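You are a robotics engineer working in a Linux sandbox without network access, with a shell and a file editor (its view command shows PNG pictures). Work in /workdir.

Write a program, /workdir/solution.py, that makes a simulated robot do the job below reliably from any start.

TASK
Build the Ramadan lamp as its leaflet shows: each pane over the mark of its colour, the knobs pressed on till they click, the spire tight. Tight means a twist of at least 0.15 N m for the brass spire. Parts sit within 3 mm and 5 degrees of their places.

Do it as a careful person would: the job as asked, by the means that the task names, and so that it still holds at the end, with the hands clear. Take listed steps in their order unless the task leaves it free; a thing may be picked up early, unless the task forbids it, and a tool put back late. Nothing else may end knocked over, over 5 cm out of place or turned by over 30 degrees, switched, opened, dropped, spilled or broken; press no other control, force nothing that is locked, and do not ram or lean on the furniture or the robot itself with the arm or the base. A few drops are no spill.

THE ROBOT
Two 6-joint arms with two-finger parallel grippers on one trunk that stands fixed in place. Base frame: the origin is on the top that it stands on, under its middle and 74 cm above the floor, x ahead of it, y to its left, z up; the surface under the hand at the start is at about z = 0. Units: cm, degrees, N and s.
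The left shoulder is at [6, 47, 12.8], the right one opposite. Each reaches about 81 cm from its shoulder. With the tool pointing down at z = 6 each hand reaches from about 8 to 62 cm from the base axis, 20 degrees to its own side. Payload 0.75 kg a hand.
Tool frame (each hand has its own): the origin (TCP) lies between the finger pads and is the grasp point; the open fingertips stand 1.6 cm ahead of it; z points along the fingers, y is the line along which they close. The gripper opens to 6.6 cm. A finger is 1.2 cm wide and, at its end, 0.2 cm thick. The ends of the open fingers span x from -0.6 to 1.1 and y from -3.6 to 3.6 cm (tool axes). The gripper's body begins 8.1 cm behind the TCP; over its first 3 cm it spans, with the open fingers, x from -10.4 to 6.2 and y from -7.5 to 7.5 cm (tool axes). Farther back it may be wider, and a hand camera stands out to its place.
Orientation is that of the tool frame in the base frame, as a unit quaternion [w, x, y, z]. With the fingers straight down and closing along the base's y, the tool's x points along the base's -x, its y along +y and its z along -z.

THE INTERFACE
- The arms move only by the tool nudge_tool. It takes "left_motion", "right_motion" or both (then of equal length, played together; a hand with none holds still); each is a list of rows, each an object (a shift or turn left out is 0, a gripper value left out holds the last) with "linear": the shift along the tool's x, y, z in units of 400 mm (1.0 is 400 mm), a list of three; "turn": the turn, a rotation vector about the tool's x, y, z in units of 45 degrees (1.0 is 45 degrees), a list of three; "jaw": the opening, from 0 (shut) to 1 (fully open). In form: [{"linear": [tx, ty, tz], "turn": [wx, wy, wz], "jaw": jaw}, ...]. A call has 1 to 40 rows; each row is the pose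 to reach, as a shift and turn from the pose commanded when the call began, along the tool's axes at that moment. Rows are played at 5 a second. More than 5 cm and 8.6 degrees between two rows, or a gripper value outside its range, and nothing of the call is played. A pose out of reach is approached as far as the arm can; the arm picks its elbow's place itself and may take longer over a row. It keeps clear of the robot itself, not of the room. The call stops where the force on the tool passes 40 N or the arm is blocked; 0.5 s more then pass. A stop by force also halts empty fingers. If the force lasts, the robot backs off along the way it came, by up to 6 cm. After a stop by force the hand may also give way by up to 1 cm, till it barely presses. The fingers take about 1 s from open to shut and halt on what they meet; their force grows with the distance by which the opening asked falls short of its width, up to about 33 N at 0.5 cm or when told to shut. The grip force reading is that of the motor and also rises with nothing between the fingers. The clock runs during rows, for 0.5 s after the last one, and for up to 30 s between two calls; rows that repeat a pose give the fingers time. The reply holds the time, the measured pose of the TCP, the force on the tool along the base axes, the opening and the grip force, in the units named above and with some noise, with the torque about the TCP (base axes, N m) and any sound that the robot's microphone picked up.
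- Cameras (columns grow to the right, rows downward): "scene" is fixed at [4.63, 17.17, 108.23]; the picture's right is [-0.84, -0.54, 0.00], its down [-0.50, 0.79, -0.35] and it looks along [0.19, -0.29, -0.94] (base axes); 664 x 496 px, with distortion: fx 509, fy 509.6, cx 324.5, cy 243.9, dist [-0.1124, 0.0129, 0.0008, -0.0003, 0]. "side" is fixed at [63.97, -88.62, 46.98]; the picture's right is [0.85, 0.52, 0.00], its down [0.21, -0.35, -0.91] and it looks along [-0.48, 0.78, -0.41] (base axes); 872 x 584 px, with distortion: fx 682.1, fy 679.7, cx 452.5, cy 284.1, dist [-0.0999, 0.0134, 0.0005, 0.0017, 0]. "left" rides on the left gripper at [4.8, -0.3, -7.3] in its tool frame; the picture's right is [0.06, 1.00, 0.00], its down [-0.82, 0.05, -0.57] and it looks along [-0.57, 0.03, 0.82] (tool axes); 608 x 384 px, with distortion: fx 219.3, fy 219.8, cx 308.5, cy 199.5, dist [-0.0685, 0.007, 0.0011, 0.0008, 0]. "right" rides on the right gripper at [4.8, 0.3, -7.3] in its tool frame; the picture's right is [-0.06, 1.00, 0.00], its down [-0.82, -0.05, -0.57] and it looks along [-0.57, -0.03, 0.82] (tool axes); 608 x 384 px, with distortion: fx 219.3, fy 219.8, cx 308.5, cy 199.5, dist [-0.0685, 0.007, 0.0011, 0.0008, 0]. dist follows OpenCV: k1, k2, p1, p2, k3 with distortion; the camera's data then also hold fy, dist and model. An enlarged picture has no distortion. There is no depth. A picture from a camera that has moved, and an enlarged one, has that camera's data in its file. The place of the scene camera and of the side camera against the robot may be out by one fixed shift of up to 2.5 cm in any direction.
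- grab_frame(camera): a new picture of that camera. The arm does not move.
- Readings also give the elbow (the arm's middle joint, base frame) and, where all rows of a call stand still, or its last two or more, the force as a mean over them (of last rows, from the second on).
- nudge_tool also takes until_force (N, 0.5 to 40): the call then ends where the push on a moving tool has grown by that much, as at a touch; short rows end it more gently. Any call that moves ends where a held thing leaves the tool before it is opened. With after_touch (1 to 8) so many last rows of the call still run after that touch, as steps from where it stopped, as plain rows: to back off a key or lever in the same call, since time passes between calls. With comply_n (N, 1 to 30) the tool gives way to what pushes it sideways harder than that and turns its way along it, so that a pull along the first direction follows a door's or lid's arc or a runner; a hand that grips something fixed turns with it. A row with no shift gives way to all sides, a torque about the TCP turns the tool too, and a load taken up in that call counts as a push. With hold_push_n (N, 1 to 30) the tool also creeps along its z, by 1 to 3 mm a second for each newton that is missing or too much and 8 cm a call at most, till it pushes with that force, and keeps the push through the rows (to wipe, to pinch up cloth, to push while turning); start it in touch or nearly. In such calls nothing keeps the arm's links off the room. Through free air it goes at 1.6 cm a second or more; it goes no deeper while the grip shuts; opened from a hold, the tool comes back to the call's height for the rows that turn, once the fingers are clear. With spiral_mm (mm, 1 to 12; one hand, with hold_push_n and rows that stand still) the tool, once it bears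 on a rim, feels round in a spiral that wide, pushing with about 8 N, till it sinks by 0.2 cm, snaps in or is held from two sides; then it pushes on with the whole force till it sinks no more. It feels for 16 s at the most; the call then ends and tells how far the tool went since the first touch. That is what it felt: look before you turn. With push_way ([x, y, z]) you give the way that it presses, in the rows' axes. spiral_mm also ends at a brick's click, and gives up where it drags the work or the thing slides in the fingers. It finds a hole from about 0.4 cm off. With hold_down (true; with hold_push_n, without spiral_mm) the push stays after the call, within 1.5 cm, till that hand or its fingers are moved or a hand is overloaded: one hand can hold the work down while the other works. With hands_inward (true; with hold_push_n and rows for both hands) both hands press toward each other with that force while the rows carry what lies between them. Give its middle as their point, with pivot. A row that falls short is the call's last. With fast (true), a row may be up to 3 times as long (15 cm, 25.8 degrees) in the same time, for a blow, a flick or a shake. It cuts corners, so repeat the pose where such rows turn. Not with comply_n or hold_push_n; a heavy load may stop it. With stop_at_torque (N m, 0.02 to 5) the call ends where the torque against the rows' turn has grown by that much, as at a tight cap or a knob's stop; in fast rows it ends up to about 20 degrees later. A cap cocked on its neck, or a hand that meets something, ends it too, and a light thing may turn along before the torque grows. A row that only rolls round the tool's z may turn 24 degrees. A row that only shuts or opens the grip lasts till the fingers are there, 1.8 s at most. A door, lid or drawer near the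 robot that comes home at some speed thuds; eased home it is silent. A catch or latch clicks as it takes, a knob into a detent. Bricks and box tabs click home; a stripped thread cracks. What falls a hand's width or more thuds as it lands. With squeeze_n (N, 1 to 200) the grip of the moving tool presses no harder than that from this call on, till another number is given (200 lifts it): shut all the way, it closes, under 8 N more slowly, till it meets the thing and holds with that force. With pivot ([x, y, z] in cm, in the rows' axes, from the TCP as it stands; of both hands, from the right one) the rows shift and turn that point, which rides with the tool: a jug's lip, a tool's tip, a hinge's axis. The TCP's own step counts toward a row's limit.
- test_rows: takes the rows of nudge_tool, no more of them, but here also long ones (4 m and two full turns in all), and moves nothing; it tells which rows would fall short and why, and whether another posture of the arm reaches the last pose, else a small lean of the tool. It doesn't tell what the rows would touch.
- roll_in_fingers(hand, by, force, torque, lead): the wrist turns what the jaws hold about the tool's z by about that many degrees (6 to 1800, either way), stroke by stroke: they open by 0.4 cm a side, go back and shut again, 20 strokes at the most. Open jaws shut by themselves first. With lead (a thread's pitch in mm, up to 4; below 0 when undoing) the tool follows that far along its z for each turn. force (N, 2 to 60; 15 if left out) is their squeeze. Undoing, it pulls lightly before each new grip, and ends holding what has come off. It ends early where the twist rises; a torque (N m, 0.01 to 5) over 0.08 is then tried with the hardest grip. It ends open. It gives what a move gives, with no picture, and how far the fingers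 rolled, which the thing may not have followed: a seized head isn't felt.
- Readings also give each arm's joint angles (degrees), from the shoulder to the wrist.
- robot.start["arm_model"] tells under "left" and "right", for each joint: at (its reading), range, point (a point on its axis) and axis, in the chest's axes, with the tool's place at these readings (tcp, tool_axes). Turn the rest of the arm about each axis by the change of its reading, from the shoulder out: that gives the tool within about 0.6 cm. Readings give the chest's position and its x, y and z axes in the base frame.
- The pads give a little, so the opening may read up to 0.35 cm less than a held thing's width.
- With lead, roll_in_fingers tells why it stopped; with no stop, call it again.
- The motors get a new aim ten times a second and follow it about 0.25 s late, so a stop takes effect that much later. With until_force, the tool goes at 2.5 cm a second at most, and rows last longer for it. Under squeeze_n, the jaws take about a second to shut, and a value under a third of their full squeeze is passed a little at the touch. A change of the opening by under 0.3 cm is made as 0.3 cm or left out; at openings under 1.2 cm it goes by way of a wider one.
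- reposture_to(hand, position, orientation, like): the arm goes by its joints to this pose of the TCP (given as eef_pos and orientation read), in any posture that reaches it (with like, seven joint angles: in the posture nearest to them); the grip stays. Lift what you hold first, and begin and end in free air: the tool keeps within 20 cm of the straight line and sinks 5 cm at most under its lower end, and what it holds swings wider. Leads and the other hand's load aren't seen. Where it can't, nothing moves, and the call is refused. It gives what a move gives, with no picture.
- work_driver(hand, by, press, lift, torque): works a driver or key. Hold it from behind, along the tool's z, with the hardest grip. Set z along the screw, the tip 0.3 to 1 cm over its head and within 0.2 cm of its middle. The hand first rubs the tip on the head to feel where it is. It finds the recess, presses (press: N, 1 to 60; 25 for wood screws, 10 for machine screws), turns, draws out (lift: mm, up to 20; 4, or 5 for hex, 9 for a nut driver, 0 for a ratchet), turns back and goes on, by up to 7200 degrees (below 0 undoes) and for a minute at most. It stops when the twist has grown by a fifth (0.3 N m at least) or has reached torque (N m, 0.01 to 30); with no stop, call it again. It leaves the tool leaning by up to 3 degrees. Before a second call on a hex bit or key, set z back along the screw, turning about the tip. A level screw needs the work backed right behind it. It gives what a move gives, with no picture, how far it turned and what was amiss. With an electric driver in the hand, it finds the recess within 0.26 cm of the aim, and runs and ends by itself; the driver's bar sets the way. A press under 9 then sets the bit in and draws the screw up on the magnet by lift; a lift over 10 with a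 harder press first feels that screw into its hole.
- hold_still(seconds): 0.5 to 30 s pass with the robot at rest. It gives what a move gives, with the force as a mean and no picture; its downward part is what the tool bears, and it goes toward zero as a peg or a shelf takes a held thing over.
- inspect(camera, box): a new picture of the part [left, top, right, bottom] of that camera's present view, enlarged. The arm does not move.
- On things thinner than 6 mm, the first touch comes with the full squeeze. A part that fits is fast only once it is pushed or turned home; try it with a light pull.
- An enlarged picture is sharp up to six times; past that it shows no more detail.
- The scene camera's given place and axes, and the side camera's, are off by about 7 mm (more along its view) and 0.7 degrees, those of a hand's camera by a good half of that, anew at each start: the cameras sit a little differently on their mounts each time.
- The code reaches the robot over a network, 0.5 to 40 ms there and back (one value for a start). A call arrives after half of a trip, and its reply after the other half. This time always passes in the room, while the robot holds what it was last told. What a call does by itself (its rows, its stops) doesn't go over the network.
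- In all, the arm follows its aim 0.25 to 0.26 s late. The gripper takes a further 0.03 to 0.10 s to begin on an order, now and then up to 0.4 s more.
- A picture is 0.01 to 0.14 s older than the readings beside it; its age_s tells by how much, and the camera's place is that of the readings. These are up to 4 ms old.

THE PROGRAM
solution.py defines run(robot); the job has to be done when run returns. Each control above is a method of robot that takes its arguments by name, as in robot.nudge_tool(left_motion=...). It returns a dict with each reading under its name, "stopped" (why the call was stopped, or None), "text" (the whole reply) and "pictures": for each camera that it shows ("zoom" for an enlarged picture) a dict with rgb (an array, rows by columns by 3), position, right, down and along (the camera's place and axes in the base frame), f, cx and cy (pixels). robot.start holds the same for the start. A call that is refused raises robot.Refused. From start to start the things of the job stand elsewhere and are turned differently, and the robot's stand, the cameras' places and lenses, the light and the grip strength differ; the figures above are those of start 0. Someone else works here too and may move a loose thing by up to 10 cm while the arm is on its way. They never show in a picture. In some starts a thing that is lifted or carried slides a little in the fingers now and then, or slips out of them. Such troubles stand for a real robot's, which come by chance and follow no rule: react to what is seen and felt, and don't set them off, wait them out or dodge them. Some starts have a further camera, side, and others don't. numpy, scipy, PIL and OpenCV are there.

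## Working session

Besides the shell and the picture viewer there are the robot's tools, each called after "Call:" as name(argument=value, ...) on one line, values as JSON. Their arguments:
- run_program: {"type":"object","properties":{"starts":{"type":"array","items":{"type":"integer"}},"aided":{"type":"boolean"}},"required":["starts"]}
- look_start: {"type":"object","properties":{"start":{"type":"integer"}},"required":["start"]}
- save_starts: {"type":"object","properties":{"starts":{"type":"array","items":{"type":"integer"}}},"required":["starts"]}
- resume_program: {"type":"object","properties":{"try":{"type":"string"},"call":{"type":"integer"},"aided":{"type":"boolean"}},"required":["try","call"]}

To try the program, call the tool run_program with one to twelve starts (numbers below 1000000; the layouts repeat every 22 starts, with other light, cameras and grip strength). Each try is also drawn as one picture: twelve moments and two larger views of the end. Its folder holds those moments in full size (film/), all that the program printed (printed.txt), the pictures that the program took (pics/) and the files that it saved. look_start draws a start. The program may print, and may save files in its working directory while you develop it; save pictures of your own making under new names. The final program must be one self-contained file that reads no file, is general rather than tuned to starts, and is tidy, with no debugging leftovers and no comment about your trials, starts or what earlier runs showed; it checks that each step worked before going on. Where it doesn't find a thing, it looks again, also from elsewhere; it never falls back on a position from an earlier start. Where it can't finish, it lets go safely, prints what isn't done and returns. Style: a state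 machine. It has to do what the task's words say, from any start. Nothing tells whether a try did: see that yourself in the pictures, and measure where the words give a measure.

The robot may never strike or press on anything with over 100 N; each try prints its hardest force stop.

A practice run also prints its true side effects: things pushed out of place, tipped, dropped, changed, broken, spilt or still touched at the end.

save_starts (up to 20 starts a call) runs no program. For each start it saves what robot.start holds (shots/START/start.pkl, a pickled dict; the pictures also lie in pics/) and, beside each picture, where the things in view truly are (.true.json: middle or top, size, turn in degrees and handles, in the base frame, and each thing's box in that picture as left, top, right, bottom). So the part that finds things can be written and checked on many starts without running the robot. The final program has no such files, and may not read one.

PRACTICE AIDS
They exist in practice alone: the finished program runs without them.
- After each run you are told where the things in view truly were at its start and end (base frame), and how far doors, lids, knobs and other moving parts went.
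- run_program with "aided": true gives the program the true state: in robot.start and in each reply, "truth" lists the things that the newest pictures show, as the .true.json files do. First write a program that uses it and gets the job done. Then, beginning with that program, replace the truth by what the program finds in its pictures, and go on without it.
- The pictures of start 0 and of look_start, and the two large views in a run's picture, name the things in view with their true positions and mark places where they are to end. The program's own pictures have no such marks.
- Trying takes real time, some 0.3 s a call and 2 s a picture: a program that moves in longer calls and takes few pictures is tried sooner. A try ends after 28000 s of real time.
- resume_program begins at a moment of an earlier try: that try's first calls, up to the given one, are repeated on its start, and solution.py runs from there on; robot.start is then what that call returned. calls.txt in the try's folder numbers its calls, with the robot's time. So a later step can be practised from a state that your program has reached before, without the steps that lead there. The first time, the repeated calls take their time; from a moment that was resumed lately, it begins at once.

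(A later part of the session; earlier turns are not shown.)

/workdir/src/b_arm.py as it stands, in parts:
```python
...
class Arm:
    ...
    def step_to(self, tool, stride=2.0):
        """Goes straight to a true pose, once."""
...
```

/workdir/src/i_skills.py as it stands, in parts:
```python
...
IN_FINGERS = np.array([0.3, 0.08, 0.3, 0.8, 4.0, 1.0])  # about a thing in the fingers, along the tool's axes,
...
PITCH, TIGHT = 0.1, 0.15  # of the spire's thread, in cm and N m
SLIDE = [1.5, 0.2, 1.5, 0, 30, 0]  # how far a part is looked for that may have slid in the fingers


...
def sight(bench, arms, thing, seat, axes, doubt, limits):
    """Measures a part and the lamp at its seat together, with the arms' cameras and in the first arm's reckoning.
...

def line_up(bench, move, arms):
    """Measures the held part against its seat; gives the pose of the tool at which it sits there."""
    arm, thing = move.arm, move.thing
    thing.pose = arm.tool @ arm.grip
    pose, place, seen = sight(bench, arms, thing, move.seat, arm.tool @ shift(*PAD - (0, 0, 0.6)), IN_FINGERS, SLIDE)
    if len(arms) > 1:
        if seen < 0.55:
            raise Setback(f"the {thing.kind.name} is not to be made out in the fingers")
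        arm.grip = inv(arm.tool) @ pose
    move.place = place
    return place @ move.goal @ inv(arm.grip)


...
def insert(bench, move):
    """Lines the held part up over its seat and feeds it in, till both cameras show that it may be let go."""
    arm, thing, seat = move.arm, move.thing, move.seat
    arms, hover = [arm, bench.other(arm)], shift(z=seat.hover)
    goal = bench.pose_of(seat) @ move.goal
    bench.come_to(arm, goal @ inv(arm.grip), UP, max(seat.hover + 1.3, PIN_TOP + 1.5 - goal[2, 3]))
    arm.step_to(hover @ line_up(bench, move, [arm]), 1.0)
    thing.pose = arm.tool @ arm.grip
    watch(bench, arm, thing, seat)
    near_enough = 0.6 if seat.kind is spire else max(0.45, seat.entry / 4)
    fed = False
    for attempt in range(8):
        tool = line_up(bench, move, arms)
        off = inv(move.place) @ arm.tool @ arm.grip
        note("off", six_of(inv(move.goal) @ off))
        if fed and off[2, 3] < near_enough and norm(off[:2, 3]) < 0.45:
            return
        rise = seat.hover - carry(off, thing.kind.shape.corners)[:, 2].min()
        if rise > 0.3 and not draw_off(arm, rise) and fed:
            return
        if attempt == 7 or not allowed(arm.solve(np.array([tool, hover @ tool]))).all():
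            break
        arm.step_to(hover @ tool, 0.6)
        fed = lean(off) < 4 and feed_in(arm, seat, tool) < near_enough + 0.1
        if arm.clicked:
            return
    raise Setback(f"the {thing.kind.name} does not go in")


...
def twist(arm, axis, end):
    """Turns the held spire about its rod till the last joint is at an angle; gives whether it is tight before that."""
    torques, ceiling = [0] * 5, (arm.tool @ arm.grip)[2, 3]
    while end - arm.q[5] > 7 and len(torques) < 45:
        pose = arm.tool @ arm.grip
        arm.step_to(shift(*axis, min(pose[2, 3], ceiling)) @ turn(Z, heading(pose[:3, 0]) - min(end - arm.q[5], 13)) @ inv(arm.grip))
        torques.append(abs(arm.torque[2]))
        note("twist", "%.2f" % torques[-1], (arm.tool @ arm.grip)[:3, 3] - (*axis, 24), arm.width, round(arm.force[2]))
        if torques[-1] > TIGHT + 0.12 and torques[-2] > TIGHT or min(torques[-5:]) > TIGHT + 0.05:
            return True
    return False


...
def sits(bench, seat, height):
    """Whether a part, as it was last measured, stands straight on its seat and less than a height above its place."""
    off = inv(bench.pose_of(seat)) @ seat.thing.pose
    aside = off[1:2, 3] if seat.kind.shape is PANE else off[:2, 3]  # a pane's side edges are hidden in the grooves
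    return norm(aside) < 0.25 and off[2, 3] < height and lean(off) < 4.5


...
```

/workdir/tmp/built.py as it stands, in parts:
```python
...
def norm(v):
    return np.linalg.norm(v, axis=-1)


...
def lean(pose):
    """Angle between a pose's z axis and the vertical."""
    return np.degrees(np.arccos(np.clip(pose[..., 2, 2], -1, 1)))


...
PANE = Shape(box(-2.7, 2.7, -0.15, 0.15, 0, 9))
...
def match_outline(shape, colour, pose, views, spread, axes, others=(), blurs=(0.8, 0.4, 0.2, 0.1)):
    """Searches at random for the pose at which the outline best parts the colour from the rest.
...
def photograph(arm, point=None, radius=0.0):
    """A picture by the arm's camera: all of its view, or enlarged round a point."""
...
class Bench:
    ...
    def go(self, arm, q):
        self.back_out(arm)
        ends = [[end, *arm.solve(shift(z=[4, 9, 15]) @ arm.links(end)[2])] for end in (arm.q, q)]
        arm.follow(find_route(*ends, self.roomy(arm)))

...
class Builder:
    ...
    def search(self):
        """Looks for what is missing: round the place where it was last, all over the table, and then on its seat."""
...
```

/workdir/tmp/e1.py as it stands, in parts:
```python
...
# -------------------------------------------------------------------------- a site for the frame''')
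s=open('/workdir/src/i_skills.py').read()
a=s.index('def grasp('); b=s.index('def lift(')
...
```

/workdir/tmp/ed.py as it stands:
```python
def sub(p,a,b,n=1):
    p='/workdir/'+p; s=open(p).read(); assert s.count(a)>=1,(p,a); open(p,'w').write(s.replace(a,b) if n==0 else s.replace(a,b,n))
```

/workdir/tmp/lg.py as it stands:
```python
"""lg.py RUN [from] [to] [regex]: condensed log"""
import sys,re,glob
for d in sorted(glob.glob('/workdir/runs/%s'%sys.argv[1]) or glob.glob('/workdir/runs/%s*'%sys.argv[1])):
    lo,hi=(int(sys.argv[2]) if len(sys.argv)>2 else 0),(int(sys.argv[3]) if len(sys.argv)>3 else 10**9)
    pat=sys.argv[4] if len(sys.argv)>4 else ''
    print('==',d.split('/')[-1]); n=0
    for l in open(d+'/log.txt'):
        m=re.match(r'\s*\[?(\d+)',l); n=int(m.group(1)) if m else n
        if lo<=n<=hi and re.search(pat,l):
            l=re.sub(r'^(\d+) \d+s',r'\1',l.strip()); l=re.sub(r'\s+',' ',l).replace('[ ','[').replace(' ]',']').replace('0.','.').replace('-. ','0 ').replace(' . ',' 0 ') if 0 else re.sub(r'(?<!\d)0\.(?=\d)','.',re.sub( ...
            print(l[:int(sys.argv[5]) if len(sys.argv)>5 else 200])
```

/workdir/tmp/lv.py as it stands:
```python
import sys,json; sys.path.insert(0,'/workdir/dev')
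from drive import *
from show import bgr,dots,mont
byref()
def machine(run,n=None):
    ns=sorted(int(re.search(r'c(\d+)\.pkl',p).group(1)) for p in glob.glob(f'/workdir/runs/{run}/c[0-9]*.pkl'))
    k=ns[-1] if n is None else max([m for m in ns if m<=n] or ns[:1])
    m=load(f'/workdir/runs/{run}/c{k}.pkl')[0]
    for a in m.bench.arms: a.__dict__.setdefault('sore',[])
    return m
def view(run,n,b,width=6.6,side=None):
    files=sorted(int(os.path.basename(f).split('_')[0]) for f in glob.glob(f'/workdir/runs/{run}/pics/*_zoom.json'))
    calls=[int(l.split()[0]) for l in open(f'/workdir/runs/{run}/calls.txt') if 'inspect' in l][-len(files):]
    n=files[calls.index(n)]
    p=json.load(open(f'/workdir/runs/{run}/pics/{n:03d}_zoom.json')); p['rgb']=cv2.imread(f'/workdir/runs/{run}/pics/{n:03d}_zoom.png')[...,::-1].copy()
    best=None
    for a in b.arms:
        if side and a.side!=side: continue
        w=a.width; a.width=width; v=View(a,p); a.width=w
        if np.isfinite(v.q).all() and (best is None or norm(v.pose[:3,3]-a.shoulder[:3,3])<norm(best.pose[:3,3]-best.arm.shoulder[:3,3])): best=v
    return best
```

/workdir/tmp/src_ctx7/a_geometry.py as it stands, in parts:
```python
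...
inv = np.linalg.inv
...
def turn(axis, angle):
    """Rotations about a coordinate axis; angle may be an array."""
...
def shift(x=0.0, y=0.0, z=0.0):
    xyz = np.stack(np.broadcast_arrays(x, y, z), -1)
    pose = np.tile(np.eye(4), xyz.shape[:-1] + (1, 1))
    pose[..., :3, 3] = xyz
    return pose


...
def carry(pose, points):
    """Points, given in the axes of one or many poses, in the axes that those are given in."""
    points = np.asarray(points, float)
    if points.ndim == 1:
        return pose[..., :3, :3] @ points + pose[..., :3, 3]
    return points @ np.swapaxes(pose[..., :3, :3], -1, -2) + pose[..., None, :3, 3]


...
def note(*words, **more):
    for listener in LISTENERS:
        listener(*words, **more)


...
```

```bash
cd /workdir/tmp; cat > e.py <<'E'
from ed import sub
sub('src/i_skills.py','''def line_up(bench, move, arms):
    """Measures the held part against its seat; gives the pose of the tool at which it sits there."""
    arm, thing = move.arm, move.thing
    thing.pose = arm.tool @ arm.grip
    pose, place, seen = sight(bench, arms, thing, move.seat, arm.tool @ shift(*PAD - (0, 0, 0.6)), IN_FINGERS, SLIDE)
''','''def centre_pane(arm):
    """Finds where the held pane's plane lies by its colour; seen edge-on, its edges are too like those of its grooves."""
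    pose = arm.tool @ arm.grip
    view = photograph(arm, carry(pose, PANE.middle), PANE.radius + 1)
    pose, _ = match_outline(PANE, arm.held.kind.colour, pose, [view], 0.15 * np.eye(6)[Y], arm.tool, arm.bodies, (0.1, 0.06))
    note("centred", (inv(arm.tool) @ pose - arm.grip)[1, 3])
    arm.grip = inv(arm.tool) @ pose


def line_up(bench, move, arms):
    """Measures the held part against its seat; gives the pose of the tool at which it sits there."""
    arm, thing = move.arm, move.thing
    thing.pose = arm.tool @ arm.grip
    slide = [1.5, 0 if thing.kind.shape is PANE else 0.2, 1.5, 0, 30, 0]  # how far it may have slid in the fingers
    pose, place, seen = sight(bench, arms, thing, move.seat, arm.tool @ shift(*PAD - (0, 0, 0.6)), IN_FINGERS, slide)
''')
sub('src/i_skills.py','''SLIDE = [1.5, 0.2, 1.5, 0, 30, 0]  # how far a part is looked for that may have slid in the fingers
''','')
sub('src/i_skills.py','''    arm.step_to(hover @ line_up(bench, move, [arm]), 1.0)
''','''    if thing.kind.shape is PANE:
        centre_pane(arm)
    arm.step_to(hover @ line_up(bench, move, [arm]), 1.0)
''')
sub('src/i_skills.py','''        arm.step_to(hover @ tool, 0.6)
        fed =''','''        tool = shift(*turn(Z, 137 * attempt)[:3, 0] * np.interp(attempt, [1, 5], [0, 0.2])) @ tool  # later tries go round about
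        arm.step_to(hover @ tool, 0.6)
        fed =''')
sub('src/i_skills.py','''        if torques[-1] > TIGHT + 0.12 and torques[-2] > TIGHT or min(torques[-5:]) > TIGHT + 0.05:
''','''        if max(torques[-4:]) > TIGHT + 0.1 and np.mean(torques[-4:]) > TIGHT:
''')
sub('src/i_skills.py','torques, ceiling = [0] * 5,','torques, ceiling = [0] * 4,')
E
python e.py; grep -n "^X, Y\|^X,\|Y, Z" ../src/a_geometry.py; python lg.py 041_start22 690 830 'sight|off|over|home|SETB|move|width|at grip|seated| in |T |drawn|state' 200; python lg.py 041_start22 960 1060 '' 160;  python lg.py 041_start26 1925 1975 '' 160
```

```text
22:X, Y, Z = 0, 1, 2
== 041_start22
[691] T held green pane off [.2 .07 -.05] tilt 1
692 sight green pane [.01 .02 .63 .3 -.12 .11] base [-.06 -.06 -.05] [-0. -0. -0.] .85/119 .76/838 .73/912
700 sight green pane [.19 -.04 -.11 .17 -.32 1.05] base [-.04 -.05 -.02] [.06 -.01 .06] .70/135 .89/210 .76/778 .78/880 .76/115 .85/965
700 off [-.22 -.06 11.45 -.36 .14 -.9]
718 over [-.1 -.03 9.23] [5.8 -10.6 3.8]
723 in -.06 [-.09 -.05 8.42] [4.2 -11.5 3.]
746 home .8 [.01 -.13 .03] [1. -2.5 10.8]
752 sight green pane [-.02 .03 .05 .42 -1.21 -.74] base [-.03 -.07 .02] [.05 -.01 .02] .78/99 .62/16 .83/453 .74/738 .85/872 .87/944
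752 off [.23 -.07 -.06 -.28 -1.8 -.17]
752 state fasten
755 state check
[757] T green pane [28.5 5.1 8.1] -101.0 0
760 sight green pane [.14 .27 -.24 .07 .05 .06] base [-.03 -.05 .02] [.05 -.03 .02] .70/101 .88/95 .80/572 .81/848 .84/909 .84/982
760 seated [.09 .28 -.26 -.05 .01 .07] .79
760 SETBACK the green pane is not home
760 state regrip
766 sight green pane [.07 -.37 -.01 .11 .3 -.17] base [-.01 -.05 .01] [-0. 0. 0.] .88/78 .81/520 .76/889
779 at grip -.16 [-.04 .02 -.16] [4.3 -7.7 .9]
780 width .19
803 drawn -.04 [-3. 6.7 -4.6]
805 state deliver
[808] T held green pane off [.16 .01 -.32] tilt 0
809 sight green pane [-.1 .04 .31 .4 -.17 -.1] base [-.05 -.06 -.01] [0. 0. 0.] .85/139 .76/754 .78/857
817 sight green pane [.17 -.03 -.48 -0. -.38 .84] base [-.02 -.04 -.02] [.04 -.02 .06] .70/137 .93/212 .78/770 .80/886 .78/126 .86/905
817 off [-.12 .01 11.72 -.4 .24 -.87]
== 041_start22
966 home .39 [.03 -.06 .03] [-.7 -.4 14.4]
972 sight green pane [0. .08 -.03 -.34 .45 .12] base [-.01 -.05 -.02] [0. .03 .03] .80/96 .70/23 .81/404 .79/671 .82/834 .86/1186
972 off [-.07 .03 -.01 .03 .71 .13]
972 state fasten
975 state check
[977] T green pane [21.3 11.5 8.1] 19.0 0
980 sight green pane [-.03 -.04 -.07 .04 .27 .71] base [-.03 -.06 -.03] [.02 .03 .04] .85/92 .88/62 .85/505 .77/749 .82/913 .86/1257
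980 seated [0. .01 -.04 .06 .38 .71] .86
980 state tick_off
980 state choose
980 state fetch
984 locate collar .95 .97 [42.23 -23.66 1.71] 0
984 move right 0 0 seat
989 locate collar .95 .96 [42.23 -23.69 1.74] 0
997 at grip -.08 [-.09 -.01 -.08] [-2. -.4 2.2]
998 width 2.47
1000 state deliver
[1001] stopped in row 4 (right hand): the held thing left the tool; the commanded pose is now the measured one stopped in row 4 (right hand): the held thing lef
1001 SETBACK the right arm was stopped: stopped in row 4 (right hand): the held thing left the tool; the commanded pose is now the measured one
1001 state recover
1001 state search
[1005] T six-sided collar [42.2 -24. 1.7] -97.0 0
1020 searched True []
1020 state choose
1020 state fetch
1023 locate collar .96 .98 [42.27 -24.09 1.72] 0
1023 move right 0 0 seat
1027 locate collar .9 .97 [42.29 -24.11 1.72] 0
1037 at grip -.12 [.02 -.01 -.12] [1.6 .4 1.9]
1038 width 2.47
1040 state deliver
[1044] T held six-sided collar off [-.23 -.06 -.1] tilt 0
1045 sight collar [-.2 -.1 .03 .12 -.28 .04] base [-.01 -.05 -.03] [0. 0. 0.] .96/170 .71/325 .72/325
1054 sight collar [-.12 -.05 -.09 .01 -.46 -.01] base [-.03 -.08 -.03] [-.03 .04 .03] .95/176 .97/287 .70/260 .73/260 .77/630 .83/787
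1054 off [-.2 .05 2.48 .6 .2 -.03]
== 041_start26
1927 state check
[1929] T blue bead [15.7 3.6 21.3] -43.0 0
1932 sight blue bead [.02 -.02 0. -.12 .3 1.53] base [.02 .06 .02] [.07 .04 .07] .85/409 .78/386 .77/221 .74/270 .81/277 .78/276
1932 seated [-.03 -.06 -.01 -.15 .35 1.48] .82
1932 state tick_off
1932 state choose
1932 state fetch
1938 locate white bead .96 .91 [20.13 48.76 .82] 0
1938 move left 15 15 seat
1943 locate white bead .95 .93 [20.15 48.82 .82] 0
[1949] None left hand out of reach, approached as far as the arm can: row 1 (row 1: the arm would meet the robot's body; short by .3 cm and .0 degrees)
1949 SETBACK the left arm was stopped: out of reach
1949 state recover
1950 state choose
1950 state fetch
1955 locate white bead .91 .86 [20.12 48.83 .81] 0
1955 move left 30 30 seat
1959 locate white bead .94 .95 [20.18 48.76 .82] 0
1969 at grip -.0 [-.04 0. .01] [1.4 .9 2.]
1970 width 2.02
1972 state deliver
```

```bash
cd /workdir/tmp; cat > e.py <<'E'
from ed import sub
sub('src/i_skills.py','''    aside = off[1:2, 3] if seat.kind.shape is PANE else off[:2, 3]  # a pane's side edges are hidden in the grooves
    return norm(aside) < 0.25 and off[2, 3] < height and lean(off) < 4.5
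''','''    within = abs(off[1, 3]) < 0.4 if seat.kind.shape is PANE else norm(off[:2, 3]) < 0.25  # a pane's sides are hidden
    return within and off[2, 3] < height and lean(off) < 4.5
''')
E
python e.py; cd ..; cat > solution.py <<'E'
import sys; sys.path.insert(0,'/workdir/dev')
from drive import *
def run(robot):
    go(robot,pics=1)
E
cp solution.py dev/wrapper.py; python build.py tmp/built.py
df -h /workdir | tail -1; du -sh runs
```

```text
unused: []
2284 lines; longest 138
/dev/vda        252G  6.6G   75G   9% /
5.1G	runs
```

Call:
run_program(starts=[12,13,14,15,16,17,18,19], aided=true)

```text
start 12: the program ran to its end; ended at 2310 s after 2156 calls; force stops 0; side effects: none; picture: runs/042_start12/film.png
truly, at the start (base frame, cm): six-sided frame middle [29.7, 12.1, 7.3], turned -97.0 degrees; battery candle middle [12.2, 19.7, 4.3], turned 13.0 degrees; red pane middle [34.9, 46.7, 5.7], turned -2.0 degrees; green pane middle [34.4, 34.1, 5.7], turned -2.0 degrees; red pane middle [34.7, 42.5, 5.7], turned -2.0 degrees; green pane middle [34.2, 29.9, 5.7], turned -2.0 degrees; red pane middle [34.5, 38.3, 5.7], turned -2.0 degrees; green pane middle [34.0, 25.7, 5.7], turned -2.0 degrees; six-sided collar middle [37.3, -12.8, 1.7], turned -92.0 degrees; brass dome middle [33.0, -36.6, 5.9], turned 175.0 degrees; large blue bead middle [23.0, 46.0, 1.1], turned -139.0 degrees; small white bead middle [13.4, 8.6, 0.8], turned -39.0 degrees; corner knob middle [42.5, 5.9, 0.6], turned -180.0 degrees; corner knob middle [7.0, -23.0, 0.6], turned -105.0 degrees; corner knob middle [25.4, -4.1, 0.6], turned -82.0 degrees; corner knob middle [27.0, -16.1, 0.6], turned -132.0 degrees
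truly, at the end (base frame, cm): six-sided frame middle [16.3, 7.1, 7.3], turned -93.0 degrees; battery candle middle [16.3, 7.1, 7.9], turned 21.0 degrees; red pane middle [18.8, 2.1, 8.1], turned -153.0 degrees; green pane middle [21.9, 6.7, 8.1], turned -93.0 degrees; red pane middle [19.3, 11.8, 8.1], turned -33.0 degrees; green pane middle [13.2, 2.4, 8.1], turned -33.0 degrees; red pane middle [10.7, 7.4, 8.1], turned -94.0 degrees; green pane middle [13.8, 12.0, 8.1], turned -153.0 degrees; six-sided collar middle [16.3, 7.1, 13.2], turned 27.0 degrees; brass dome middle [16.3, 7.1, 18.9], turned -155.0 degrees; large blue bead middle [16.3, 7.1, 21.3], turned 121.0 degrees; small white bead middle [16.3, 7.1, 23.2], turned -41.0 degrees; corner knob middle [16.0, 0.6, 14.9], turned -1.0 degrees; corner knob middle [16.6, 13.5, 14.9], turned -19.0 degrees; corner knob middle [22.1, 10.0, 14.9], turned -44.0 degrees; corner knob middle [21.7, 3.6, 14.9], turned -18.0 degrees
The lamp is built.

start 13: the program ran to its end; ended at 2126 s after 1906 calls; force stops 0; side effects: none; picture: runs/042_start13/film.png
truly, at the start (base frame, cm): six-sided frame middle [33.2, 13.4, 7.3], turned -6.0 degrees; battery candle middle [14.3, 0.4, 4.3], turned -82.0 degrees; red pane middle [36.8, 49.0, 5.7], turned -4.0 degrees; green pane middle [35.9, 36.4, 5.7], turned -4.0 degrees; red pane middle [36.5, 44.8, 5.7], turned -4.0 degrees; green pane middle [35.6, 32.2, 5.7], turned -4.0 degrees; red pane middle [36.2, 40.6, 5.7], turned -4.0 degrees; green pane middle [35.3, 28.0, 5.7], turned -4.0 degrees; six-sided collar middle [42.2, -9.5, 1.7], turned -87.0 degrees; brass dome middle [44.1, -37.0, 5.9], turned -115.0 degrees; large blue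 bead middle [44.4, 56.8, 1.1], turned 135.0 degrees; small white bead middle [19.7, 55.0, 0.8], turned 28.0 degrees; corner knob middle [10.1, -31.3, 0.6], turned 128.0 degrees; corner knob middle [14.9, -19.4, 0.6], turned 158.0 degrees; corner knob middle [30.6, -5.9, 0.6], turned 158.0 degrees; corner knob middle [32.5, -24.5, 0.6], turned -24.0 degrees
truly, at the end (base frame, cm): six-sided frame middle [23.0, 7.2, 7.3], turned -35.0 degrees; battery candle middle [22.9, 7.2, 7.9], turned -100.0 degrees; red pane middle [28.5, 6.6, 8.1], turned -95.0 degrees; green pane middle [17.4, 7.7, 8.1], turned -95.0 degrees; red pane middle [19.7, 2.7, 8.1], turned -35.0 degrees; green pane middle [26.2, 11.8, 8.1], turned -35.0 degrees; red pane middle [20.7, 12.2, 8.1], turned -155.0 degrees; green pane middle [25.3, 2.1, 8.1], turned 25.0 degrees; six-sided collar middle [23.0, 7.2, 13.2], turned 24.0 degrees; brass dome middle [23.0, 7.2, 18.9], turned -37.0 degrees; large blue bead middle [22.9, 7.2, 21.3], turned 54.0 degrees; small white bead middle [22.9, 7.2, 23.2], turned 23.0 degrees; corner knob middle [23.6, 13.6, 14.9], turned 117.0 degrees; corner knob middle [28.2, 3.4, 14.9], turned -49.0 degrees; corner knob middle [22.4, 0.7, 14.9], turned -137.0 degrees; corner knob middle [17.7, 10.9, 14.9], turned -110.0 degrees
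The lamp is built.

start 14: the program ran to its end; ended at 1115 s after 961 calls; force stops 0; side effects: none; picture: runs/042_start14/film.png
truly, at the start (base frame, cm): six-sided frame middle [33.9, -10.5, 7.3], turned -99.0 degrees; battery candle middle [20.5, 26.7, 4.3], turned -96.0 degrees; red pane middle [36.4, 25.2, 5.7], turned -3.0 degrees; green pane middle [35.8, 12.6, 5.7], turned -3.0 degrees; red pane middle [36.2, 21.0, 5.7], turned -3.0 degrees; green pane middle [35.6, 8.4, 5.7], turned -3.0 degrees; red pane middle [36.0, 16.8, 5.7], turned -3.0 degrees; green pane middle [35.4, 4.2, 5.7], turned -3.0 degrees; six-sided collar middle [43.1, -31.2, 1.7], turned -93.0 degrees; brass dome middle [44.6, -50.2, 5.9], turned 176.0 degrees; large blue bead middle [47.0, 8.0, 1.1], turned 134.0 degrees; small white bead middle [26.1, 5.2, 0.8], turned 46.0 degrees; corner knob middle [49.3, -9.2, 0.6], turned -124.0 degrees; corner knob middle [49.0, 0.1, 0.6], turned 147.0 degrees; corner knob middle [14.0, -16.3, 0.6], turned -16.0 degrees; corner knob middle [20.0, -10.7, 0.6], turned 97.0 degrees
truly, at the end (base frame, cm): six-sided frame middle [13.1, 3.1, 7.3], turned -76.0 degrees; battery candle middle [13.0, 3.0, 7.9], turned -111.0 degrees; red pane middle [36.4, 25.6, 5.7], turned -3.0 degrees; green pane middle [18.5, 4.5, 8.1], turned -76.0 degrees; red pane middle [17.0, -0.9, 8.1], turned -136.0 degrees; green pane middle [9.2, 7.0, 8.1], turned 44.0 degrees; red pane middle [14.6, 8.4, 8.1], turned -16.0 degrees; green pane middle [11.6, -2.3, 8.1], turned -16.0 degrees; six-sided collar middle [43.1, -31.2, 1.7], turned -93.0 degrees; brass dome middle [44.6, -50.2, 5.9], turned 176.0 degrees; large blue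 bead middle [47.0, 8.0, 1.1], turned 134.0 degrees; small white bead middle [25.8, 18.2, 0.8], turned 48.0 degrees; corner knob middle [49.3, -9.2, 0.6], turned -124.0 degrees; corner knob middle [49.0, 0.1, 0.6], turned 147.0 degrees; corner knob middle [14.0, -16.3, 0.6], turned -16.0 degrees; corner knob middle [4.3, -13.5, 0.6], turned -30.0 degrees
Not done: red pane, collar, knob, knob, knob, knob, knob, knob, dome, blue bead, white bead, spire (there is no way to bring the red pane to its place).

start 15: the program ran to its end; ended at 2773 s after 2441 calls; force stops 0; side effects: none; picture: runs/042_start15/film.png
truly, at the start (base frame, cm): six-sided frame middle [21.2, 4.9, 7.3], turned -163.0 degrees; battery candle middle [36.5, -0.2, 4.3], turned 114.0 degrees; red pane middle [45.8, 33.9, 5.7], turned -14.0 degrees; green pane middle [42.7, 21.7, 5.7], turned -14.0 degrees; red pane middle [44.7, 29.9, 5.7], turned -14.0 degrees; green pane middle [41.7, 17.6, 5.7], turned -14.0 degrees; red pane middle [43.7, 25.8, 5.7], turned -14.0 degrees; green pane middle [40.7, 13.6, 5.7], turned -14.0 degrees; six-sided collar middle [41.1, -16.3, 1.7], turned -88.0 degrees; brass dome middle [47.6, -35.5, 5.9], turned 175.0 degrees; large blue bead middle [22.3, 37.4, 1.1], turned -67.0 degrees; small white bead middle [27.6, 19.4, 0.8], turned 25.0 degrees; corner knob middle [50.8, 6.0, 0.6], turned -67.0 degrees; corner knob middle [16.8, -37.0, 0.6], turned 87.0 degrees; corner knob middle [22.4, -40.0, 0.6], turned 165.0 degrees; corner knob middle [29.9, -21.6, 0.6], turned -93.0 degrees
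truly, at the end (base frame, cm): six-sided frame middle [16.3, 4.3, 7.3], turned -161.0 degrees; battery candle middle [16.4, 4.3, 7.9], turned 97.0 degrees; red pane middle [14.6, 9.6, 8.1], turned -161.0 degrees; green pane middle [18.1, -0.9, 8.1], turned 19.0 degrees; red pane middle [12.7, 0.1, 8.1], turned -41.0 degrees; green pane middle [10.9, 5.3, 8.1], turned -101.0 degrees; red pane middle [21.9, 3.2, 8.1], turned -101.0 degrees; green pane middle [20.0, 8.5, 8.1], turned -40.0 degrees; six-sided collar middle [16.3, 4.4, 13.2], turned -101.0 degrees; brass dome middle [16.3, 4.4, 18.9], turned -101.0 degrees; large blue bead middle [16.3, 4.4, 21.3], turned -113.0 degrees; small white bead middle [16.3, 4.3, 23.2], turned 5.0 degrees; corner knob middle [15.1, -2.0, 14.9], turned -10.0 degrees; corner knob middle [11.4, 8.6, 14.9], turned 171.0 degrees; corner knob middle [10.2, 2.2, 14.9], turned 99.0 degrees; corner knob middle [17.6, 10.7, 14.9], turned -26.0 degrees
The lamp is built.

start 16: the program ran to its end; ended at 2766 s after 2639 calls; force stops 0; side effects: none; picture: runs/042_start16/film.png
truly, at the start (base frame, cm): six-sided frame middle [33.7, 5.0, 7.3], turned -12.0 degrees; battery candle middle [48.5, 9.0, 4.3], turned -151.0 degrees; red pane middle [44.1, 44.1, 5.7], turned 4.0 degrees; green pane middle [45.0, 31.5, 5.7], turned 4.0 degrees; red pane middle [44.4, 39.9, 5.7], turned 4.0 degrees; green pane middle [45.2, 27.3, 5.7], turned 4.0 degrees; red pane middle [44.7, 35.7, 5.7], turned 4.0 degrees; green pane middle [45.5, 23.1, 5.7], turned 4.0 degrees; six-sided collar middle [40.4, -16.4, 1.7], turned -92.0 degrees; brass dome middle [58.0, -31.4, 5.9], turned 123.0 degrees; large blue bead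 middle [16.1, 2.9, 1.1], turned 151.0 degrees; small white bead middle [27.9, 26.1, 0.8], turned -155.0 degrees; corner knob middle [10.2, -8.8, 0.6], turned 116.0 degrees; corner knob middle [29.3, -14.2, 0.6], turned -126.0 degrees; corner knob middle [45.7, -27.6, 0.6], turned 25.0 degrees; corner knob middle [28.8, -10.2, 0.6], turned 29.0 degrees
truly, at the end (base frame, cm): six-sided frame middle [19.8, 6.3, 7.3], turned -1.0 degrees; battery candle middle [19.9, 6.3, 7.9], turned 168.0 degrees; red pane middle [15.0, 9.2, 8.1], turned -121.0 degrees; green pane middle [14.9, 3.5, 8.1], turned -61.0 degrees; red pane middle [19.8, 0.7, 8.1], turned -1.0 degrees; green pane middle [24.6, 3.5, 8.1], turned -120.0 degrees; red pane middle [24.7, 9.1, 8.1], turned -60.0 degrees; green pane middle [19.9, 11.9, 8.1], turned 179.0 degrees; six-sided collar middle [19.8, 6.4, 13.2], turned 59.0 degrees; brass dome middle [19.8, 6.4, 18.9], turned 179.0 degrees; large blue bead middle [19.8, 6.3, 21.3], turned 143.0 degrees; small white bead middle [19.8, 6.3, 23.2], turned 153.0 degrees; corner knob middle [23.0, 0.7, 14.9], turned -57.0 degrees; corner knob middle [23.1, 11.9, 14.9], turned -46.0 degrees; corner knob middle [26.3, 6.3, 14.9], turned -41.0 degrees; corner knob middle [16.6, 11.9, 14.9], turned -131.0 degrees
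The lamp is built.

start 17: the program ran to its end; ended at 2399 s after 2219 calls; force stops 0; side effects: none; picture: runs/042_start17/film.png
truly, at the start (base frame, cm): six-sided frame middle [31.2, 11.9, 7.3], turned -77.0 degrees; battery candle middle [44.6, 14.4, 4.3], turned -13.0 degrees; red pane middle [34.3, 46.8, 5.7], turned 8.0 degrees; green pane middle [36.2, 34.3, 5.7], turned 8.0 degrees; red pane middle [34.9, 42.6, 5.7], turned 8.0 degrees; green pane middle [36.8, 30.2, 5.7], turned 8.0 degrees; red pane middle [35.5, 38.5, 5.7], turned 8.0 degrees; green pane middle [37.4, 26.0, 5.7], turned 8.0 degrees; six-sided collar middle [39.3, -9.5, 1.7], turned -107.0 degrees; brass dome middle [42.9, -31.2, 5.9], turned -94.0 degrees; large blue bead middle [45.5, 30.2, 1.1], turned -39.0 degrees; small white bead middle [46.5, 35.3, 0.8], turned -101.0 degrees; corner knob middle [26.5, -25.6, 1.9], turned -158.0 degrees; corner knob middle [23.7, -37.1, 0.6], turned -151.0 degrees; corner knob middle [10.4, -19.0, 0.6], turned 47.0 degrees; corner knob middle [47.1, 6.0, 0.6], turned -143.0 degrees
truly, at the end (base frame, cm): six-sided frame middle [28.5, 9.3, 7.3], turned -70.0 degrees; battery candle middle [28.5, 9.2, 7.9], turned -21.0 degrees; red pane middle [32.7, 5.7, 8.1], turned -130.0 degrees; green pane middle [33.7, 11.2, 8.1], turned -70.0 degrees; red pane middle [29.4, 14.8, 8.1], turned -10.0 degrees; green pane middle [27.4, 3.8, 8.1], turned -10.0 degrees; red pane middle [23.2, 7.3, 8.1], turned -70.0 degrees; green pane middle [24.2, 13.0, 8.1], turned -130.0 degrees; six-sided collar middle [28.5, 9.3, 13.2], turned -71.0 degrees; brass dome middle [28.5, 9.3, 18.9], turned -71.0 degrees; large blue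 bead middle [28.5, 9.3, 21.3], turned -2.0 degrees; small white bead middle [28.5, 9.3, 23.2], turned -145.0 degrees; corner knob middle [30.7, 3.2, 14.9], turned -69.0 degrees; corner knob middle [26.3, 15.4, 14.9], turned -131.0 degrees; corner knob middle [34.8, 8.1, 14.9], turned -53.0 degrees; corner knob middle [22.1, 10.4, 14.9], turned -141.0 degrees
The lamp is built.

start 18: the program ran to its end; ended at 1782 s after 1641 calls; force stops 0; side effects: none; picture: runs/042_start18/film.png
truly, at the start (base frame, cm): six-sided frame middle [23.3, 9.3, 7.3], turned -89.0 degrees; battery candle middle [0.0, 16.8, 4.3], turned 50.0 degrees; red pane middle [23.3, 41.9, 5.7], turned 25.0 degrees; green pane middle [28.7, 30.5, 5.7], turned 25.0 degrees; red pane middle [25.1, 38.1, 5.7], turned 25.0 degrees; green pane middle [30.5, 26.7, 5.7], turned 25.0 degrees; red pane middle [26.9, 34.3, 5.7], turned 25.0 degrees; green pane middle [32.3, 22.9, 5.7], turned 25.0 degrees; six-sided collar middle [32.6, -12.5, 1.7], turned -90.0 degrees; brass dome middle [27.8, -28.4, 5.9], turned 86.0 degrees; large blue bead middle [11.9, 35.7, 1.1], turned 101.0 degrees; small white bead middle [8.4, 17.9, 0.8], turned 24.0 degrees; corner knob middle [12.0, 0.7, 0.6], turned 36.0 degrees; corner knob middle [3.6, -6.6, 0.6], turned 156.0 degrees; corner knob middle [12.0, 7.5, 0.6], turned -70.0 degrees; corner knob middle [22.3, -9.5, 0.6], turned 158.0 degrees
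truly, at the end (base frame, cm): six-sided frame middle [23.3, 9.3, 7.3], turned -89.0 degrees; battery candle middle [23.3, 9.3, 7.9], turned 99.0 degrees; red pane middle [26.0, 14.2, 8.1], turned -29.0 degrees; green pane middle [20.5, 4.5, 8.1], turned -29.0 degrees; red pane middle [26.1, 4.4, 8.1], turned -149.0 degrees; green pane middle [20.4, 14.1, 8.1], turned -149.0 degrees; red pane middle [17.7, 9.2, 8.1], turned -89.0 degrees; green pane middle [28.9, 9.4, 8.1], turned -89.0 degrees; six-sided collar middle [23.3, 9.3, 13.2], turned -89.0 degrees; brass dome middle [27.8, -28.4, 5.9], turned 86.0 degrees; large blue bead middle [11.9, 35.7, 1.1], turned 101.0 degrees; small white bead middle [8.4, 17.9, 0.8], turned 24.0 degrees; corner knob middle [23.4, 2.8, 14.9], turned -170.0 degrees; corner knob middle [3.6, -6.6, 0.6], turned 156.0 degrees; corner knob middle [11.9, 3.0, 0.6], turned 95.0 degrees; corner knob middle [19.7, -19.1, 0.6], turned 172.0 degrees
Not done: knob, knob, knob, dome, blue bead, white bead, spire (the left arm cannot reach on a straight way).

start 19: the program ran to its end; ended at 1710 s after 1498 calls; force stops 0; side effects: none; picture: runs/042_start19/film.png
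truly, at the start (base frame, cm): six-sided frame middle [20.5, 5.2, 7.3], turned -31.0 degrees; battery candle middle [35.9, 10.9, 4.3], turned -32.0 degrees; red pane middle [23.7, 43.5, 5.7], turned 7.0 degrees; green pane middle [25.2, 31.0, 5.7], turned 7.0 degrees; red pane middle [24.2, 39.4, 5.7], turned 7.0 degrees; green pane middle [25.7, 26.9, 5.7], turned 7.0 degrees; red pane middle [24.7, 35.2, 5.7], turned 7.0 degrees; green pane middle [26.2, 22.7, 5.7], turned 7.0 degrees; six-sided collar middle [31.5, -16.0, 1.7], turned -90.0 degrees; brass dome middle [38.6, -31.0, 5.9], turned 177.0 degrees; large blue bead middle [42.9, 25.2, 1.1], turned 56.0 degrees; small white bead middle [4.4, 19.5, 0.8], turned 76.0 degrees; corner knob middle [21.4, -9.4, 0.6], turned 136.0 degrees; corner knob middle [7.2, -31.4, 0.6], turned -112.0 degrees; corner knob middle [39.0, -1.6, 0.6], turned -65.0 degrees; corner knob middle [8.3, -10.4, 0.6], turned -152.0 degrees
truly, at the end (base frame, cm): six-sided frame middle [20.5, 5.2, 7.3], turned -31.0 degrees; battery candle middle [20.5, 5.2, 7.9], turned -44.0 degrees; red pane middle [26.2, 5.2, 8.1], turned -92.0 degrees; green pane middle [23.5, 9.9, 8.1], turned -31.0 degrees; red pane middle [17.8, 10.1, 8.1], turned -151.0 degrees; green pane middle [23.2, 0.4, 8.1], turned 29.0 degrees; red pane middle [17.6, 0.5, 8.1], turned -31.0 degrees; green pane middle [14.9, 5.4, 8.1], turned -90.0 degrees; six-sided collar middle [20.6, 5.2, 13.2], turned 29.0 degrees; brass dome middle [38.6, -31.0, 5.9], turned 177.0 degrees; large blue bead middle [42.9, 25.2, 1.1], turned 56.0 degrees; small white bead middle [4.4, 19.5, 0.8], turned 76.0 degrees; corner knob middle [21.4, -9.3, 0.6], turned 136.0 degrees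; corner knob middle [7.0, -31.4, 0.6], turned -112.0 degrees; corner knob middle [3.0, -18.9, 0.6], turned 151.0 degrees; corner knob middle [8.3, -10.4, 0.6], turned -152.0 degrees
Not done: knob, knob, knob, knob, knob, knob, dome, blue bead, white bead, spire (the fingers have not got the knob).
```

```bash
cd /workdir/tmp; python lg.py 042 0 99999 'SETBACK' 110 | cut -c1-110 | awk '{k=$0; sub(/^[0-9]+ /,"",k); if(k==p){n++}else{if(n)print "   x"n+1; n=0; print}; p=k}'; python pn3.py 042 | sed 's/0\././g'
```

```text
== 042_start12
== 042_start13
1166 SETBACK the knob is not where it was
   x2
== 042_start14
591 SETBACK there is no way to bring the red pane to its place
   x18
== 042_start15
117 SETBACK the pictures of the frame do not agree
748 SETBACK the green pane is not home
1195 SETBACK the right arm was stopped: stopped in row 16 (right hand): the held thing left the tool; the comm
1299 SETBACK the collar is not home
== 042_start16
1133 SETBACK the green pane does not go in
1724 SETBACK the knob has shifted
1896 SETBACK the knob does not go in
1898 SETBACK no free way for the arm
1933 SETBACK the knob has shifted
== 042_start17
1244 SETBACK the knob is not home
1453 SETBACK the right arm was stopped: out of reach
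1575 SETBACK the knob is not home
   x2
1976 SETBACK no free way for the arm
== 042_start18
526 SETBACK the red pane does not go in
1332 SETBACK the knob is not home
1395 SETBACK the knob is not where it was
1538 SETBACK the right arm was stopped: out of reach
1641 SETBACK the left arm cannot reach on a straight way
   x16
== 042_start19
914 SETBACK the right arm was stopped: stopped in row 6 (right hand): the held thing left the tool; the comman
954 SETBACK the fingers have not got the collar
   x5
1064 SETBACK the right arm was stopped: stopped in row 6 (right hand): the held thing left the tool; the comma
1205 SETBACK the knob has shifted
1227 SETBACK the fingers have not got the knob
   x4
1299 SETBACK the knob has shifted
   x2
1330 SETBACK the fingers have not got the knob
   x4
1402 SETBACK the knob has shifted
1423 SETBACK the fingers have not got the knob
1433 SETBACK the knob has shifted
1453 SETBACK the fingers have not got the knob

42 12 l: -.01/-.05(-.02) X-.02/-.03(-.01) -.05/-.12(+.04) +.07/+.08(-.02) +.03/+.08(+.01) +.03/+.00(+.02) +.02/+.02(-.08) -.02/-.03(+.01) 
42 13 l: -.02/-.02(-.16) +.02/+.03(+.02) -.06/-.07(-.05) -.02/-.01(+.10) +.08/+.10(-.05) +.07/+.09(+.00) 
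42 14 l: +.02/+.04(+.03) -.03/-.02(+.05) -.02/+.02(+.04) -.03/-.05(+.05) +.03/+.07(+.09) 
42 15 l: +.06/+.02(+.13) +.06/+.02(-.02) -.07/-.08(+.06) +.02/-.02(-.03) -.04/-.05(+.14) -.01/-.04(-.04) +.05/+.15(+.06) X+.04/+.10(-.10) +.11/+.15(-.03) 
42 16 l: +.02/+.02(+.02) -.09/-.09(-.02) +.02/+.07(+.01) +.03/+.04(+.02) -.00/-.02(-.05) X+.00/+.08(+.07) -.02/-.05(-.08) X-.00/-.04(-.01) -.04/-.09(+.02) X-.04/-.12(+.01) -.07/-.01(-.01) -.02/+.01(+.03) -.01/-.04(-.04) X-.01/+.02(-.01) -.02/-.02(+.03) 
42 17 l: -.11/-.15(-.08) X-.12/-.19(+.05) -.11/-.14(-.07) -.06/-.07(-.02) +.04/+.08(+.04) -.00/-.00(-.01) -.00/+.04(-.02) +.02/+.04(-.05) +.03/+.02(-.02) 
42 18 l: +.01/+.01(+.00) X+.03/+.15(+.01) -.01/-.06(+.01) X-.01/-.14(+.02) X-.01/-.16(+.07) X-.03/-.14(+.03) +.04/+.06(+.04) +.04/+.07(-.05) X-.01/-.03(-.05) -.02/-.08(-.02) -.00/-.02(+.09) +.03/+.02(+.01) +.00/-.06(-.04) 
42 19 l: -.03/-.06(+.03) X-.00/+.07(+.01) +.06/+.04(-.00) +.04/+.03(-.04) -.09/-.10(-.01) -.04/-.06(+.03) +.02/+.04(+.13) +.00/+.04(-.05) 
```

View /workdir/runs/042_start19/film.png

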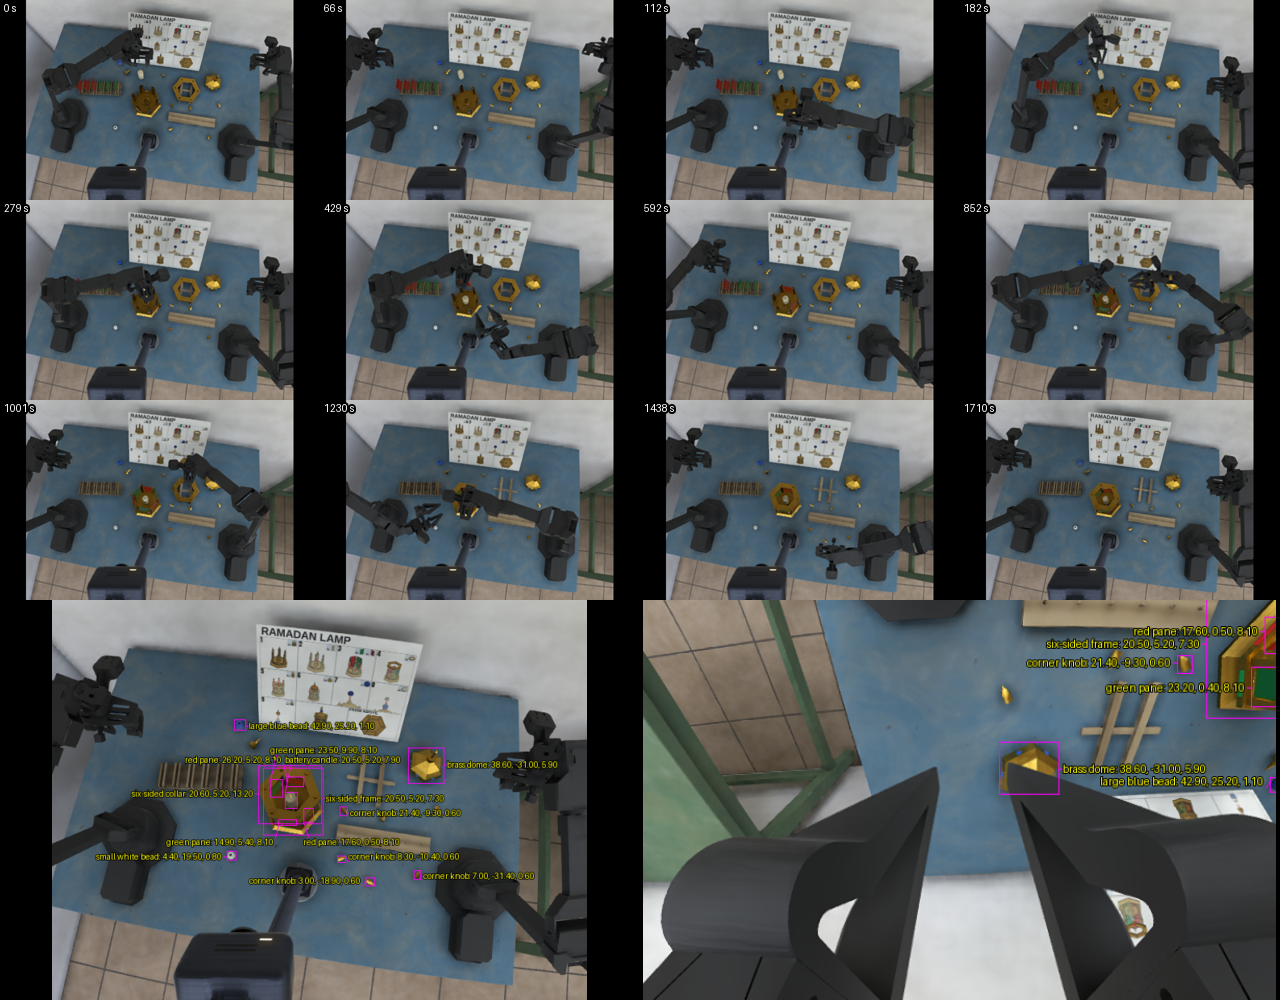

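```bash
cd /workdir/tmp; python lg.py 042_start19 0 130 'cal|stock' 260; python lg.py 042_start19 890 1330 'locate|move|at grip|width|SETB|T |sight|off|search' 150 | head -110
```

```text
== 042_start19
72 cal right .6
75 cal right .79
78 cal right .82
81 cal right .8
84 cal right .75
87 cal right .83
90 cal right .81
93 cal right .84
96 cal right .81
100 cal left .8
103 cal left .82
106 cal left .82
109 cal left .82
112 cal left .8
116 cal left .81
119 cal left .79
122 cal left .77
125 cal left .82
125 calibrated [21.41 5.02 0. 0. 0. 28.93] [.02 .03 .03 .05 .03 .04 .04 .02 .04 .01 .01 .05 .02 .02 .03 .02]
125 stock [.87 -.85 .85 -.86 .84 -.89] []
== 042_start19
[890] T green pane [23.2 .4 8.1] 29.0 0
893 sight green pane [.45 .13 -.04 .45 -.38 .02] base [.05 -.09 -.05] [.13 -.17 -.56] .88/97 .77/82 .82/550 .84/743 .77/853 .79/933
893 state tick_off
898 locate collar .95 .97 [32.44 -16.12 1.66] 0
898 move right 0 0 seat
902 locate collar .91 .59 [32.6 -16.35 1.76] 1
912 at grip -.1 [-.03 .01 -.1] [.7 .7 2.4]
913 width 2.48
914 SETBACK the right arm was stopped: stopped in row 6 (right hand): the held thing left the tool; the commanded pose is now the measured one
914 state search
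[919] T six-sided collar [31.3 -15.5 1.7] -90.0 0
934 searched True []
937 locate collar .95 .97 [32.18 -15.73 1.67] 0
937 move right 0 0 seat
941 locate collar .95 .93 [32.12 -15.65 1.74] 1
952 at grip -.0 [.13 -.01 -0.] [-3.8 -3.4 .1]
953 width .0
954 SETBACK the fingers have not got the collar
960 locate collar .94 .76 [32.2 -15.65 1.77] 1
960 move right 1 0 seat
965 locate collar .95 .91 [32.19 -15.57 1.77] 1
975 at grip .01 [.02 .03 .01] [-.5 .1 1.9]
976 width .0
977 SETBACK the fingers have not got the collar
[982] T six-sided collar [32.3 -13.6 1.7] -89.0 0
982 locate collar .94 .85 [33.27 -13.74 1.75] 1
982 move right 1 0 seat
986 locate collar .89 .6 [33.19 -14.24 1.8] 1
995 at grip -.05 [-.02 -.03 -.05] [.1 -.4 2.]
996 width .0
997 SETBACK the fingers have not got the collar
1002 locate collar .93 .8 [33.25 -13.72 1.73] 2
1002 move right 18 20 seat
1007 locate collar .88 .47 [32.67 -14.14 1.93] 1
1018 at grip -.01 [-.1 .06 -0.] [-.6 -.5 1.2]
1019 width .0
1020 SETBACK the fingers have not got the collar
[1025] T six-sided collar [33.7 -13.4 1.7] -89.0 0
1025 locate collar .93 .72 [34.49 -13.63 1.79] 2
1025 move right 11 10 seat
1029 locate collar .9 .55 [34.39 -14.05 1.9] 2
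1039 at grip -.03 [-.09 .02 -.02] [-.3 .6 1.6]
1040 width .0
1041 SETBACK the fingers have not got the collar
1046 locate collar .92 .65 [34.48 -13.63 1.99] 3
1046 move right 18 20 seat
1050 locate collar .88 .52 [34.33 -13.73 2.03] 3
1062 at grip -.03 [.03 -.1 -.03] [.5 .5 3.]
1063 width 2.42
1064 SETBACK the right arm was stopped: stopped in row 6 (right hand): the held thing left the tool; the commanded pose is now the measured one
1064 state search
[1070] T six-sided collar [34.2 -14.5 1.7] -89.0 0
1085 searched True []
1088 locate collar .96 .97 [35.09 -14.62 1.71] 0
1088 move right 20 20 seat
1092 locate collar .92 .97 [35. -14.47 1.72] 1
1101 at grip .03 [-.05 .01 .02] [-.1 -.4 1.3]
1102 width 2.48
[1107] T held six-sided collar off [-.01 .97 .08] tilt 1
1108 sight collar [.27 .19 .17 -.11 -.18 -.17] base [-.06 -.04 -.04] [0. -0. 0.] .94/243 .73/324 .73/324
1117 sight collar [.24 .17 -0. -.04 -.23 -.1] base [-.06 -.03 -.03] [.23 -.01 -.01] .94/242 .96/293 .76/328 .75/328 .79/598 .80/858
1117 off [-.28 .03 2.49 -.2 -.22 .39]
1141 sight collar [.02 0. -.01 -.48 .27 .06] base [-.04 -.05 -.02] [.19 .04 -.04] .95/239 .97/281 .77/375 .77/375 .81/553 .81/695
1141 off [.03 -.03 -.02 -.05 -0. .16]
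[1146] T six-sided collar [20.6 5.2 13.2] 29.0 0
1149 sight collar [-.01 -0. -.04 -.21 -.05 -.14] base [-.05 -.02 -.03] [.19 -.01 -.03] .94/278 .96/310 .75/325 .73/320 .83/557 .79/692
1149 state tick_off
1154 locate knob .87 .76 [39.92 -1.53 .64] 89
1154 move right 1 0 [4.8 -18.56 .65]
1158 locate knob .91 .74 [39.96 -1.65 .64] 89
1172 at grip -.13 [-.09 -.04 -.13] [6.4 10. -.3]
1173 width 1.15
[1200] T corner knob [3. -18.9 .6] 151.0 90
1200 locate knob .85 .48 [3.97 -19.45 .65] 90
1200 move right 45 45 seat
1205 locate knob .72 .43 [3.83 -20.45 .66] 90
1205 SETBACK the knob has shifted
1209 locate knob .88 .52 [22.28 -9.81 .65] 90
1209 move right 30 60 seat
1213 locate knob .82 .52 [21.9 -10.14 .63] 88
1225 at grip -.0 [.08 .03 .02] [-.9 -3.1 1.1]
1226 width .0
1227 SETBACK the fingers have not got the knob
1232 locate knob .83 .54 [26.22 -35.8 .65] 89
1232 move right 14 75 seat
1236 locate knob .85 .55 [26.05 -36.03 .67] 89
1246 at grip -.04 [.06 -.04 -.04] [-1.7 -.1 2.7]
1247 width .0
1248 SETBACK the fingers have not got the knob
1253 locate knob .86 .58 [22.37 -20.26 .65] 90
1253 move right 15 75 seat
1257 locate knob .82 .58 [22.43 -20.16 .65] 89
1267 at grip .04 [-.05 -.07 .04] [.1 1.1 2.6]
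1268 width .0
1269 SETBACK the fingers have not got the knob
1274 locate knob .8 .59 [8.12 -31.97 .65] 89
1274 move right 20 5 [40.4 -45.6 .65]
1278 locate knob .82 .5 [8.13 -32.19 .67] 89
1288 at grip -.05 [.04 .04 -.06] [1. .4 2.6]
1289 width .0
1290 SETBACK the fingers have not got the knob
1295 locate knob .81 .53 [9.37 -10.75 .65] 89
1295 move right 29 60 seat
1299 locate knob .8 .48 [9.6 -11.56 .67] 88
1299 SETBACK the knob has shifted
1303 locate knob .85 .53 [4.09 -19.7 .65] 90
1303 move right 45 45 seat
1308 locate knob .71 .44 [3.84 -20.46 .65] 90
1308 SETBACK the knob has shifted
```

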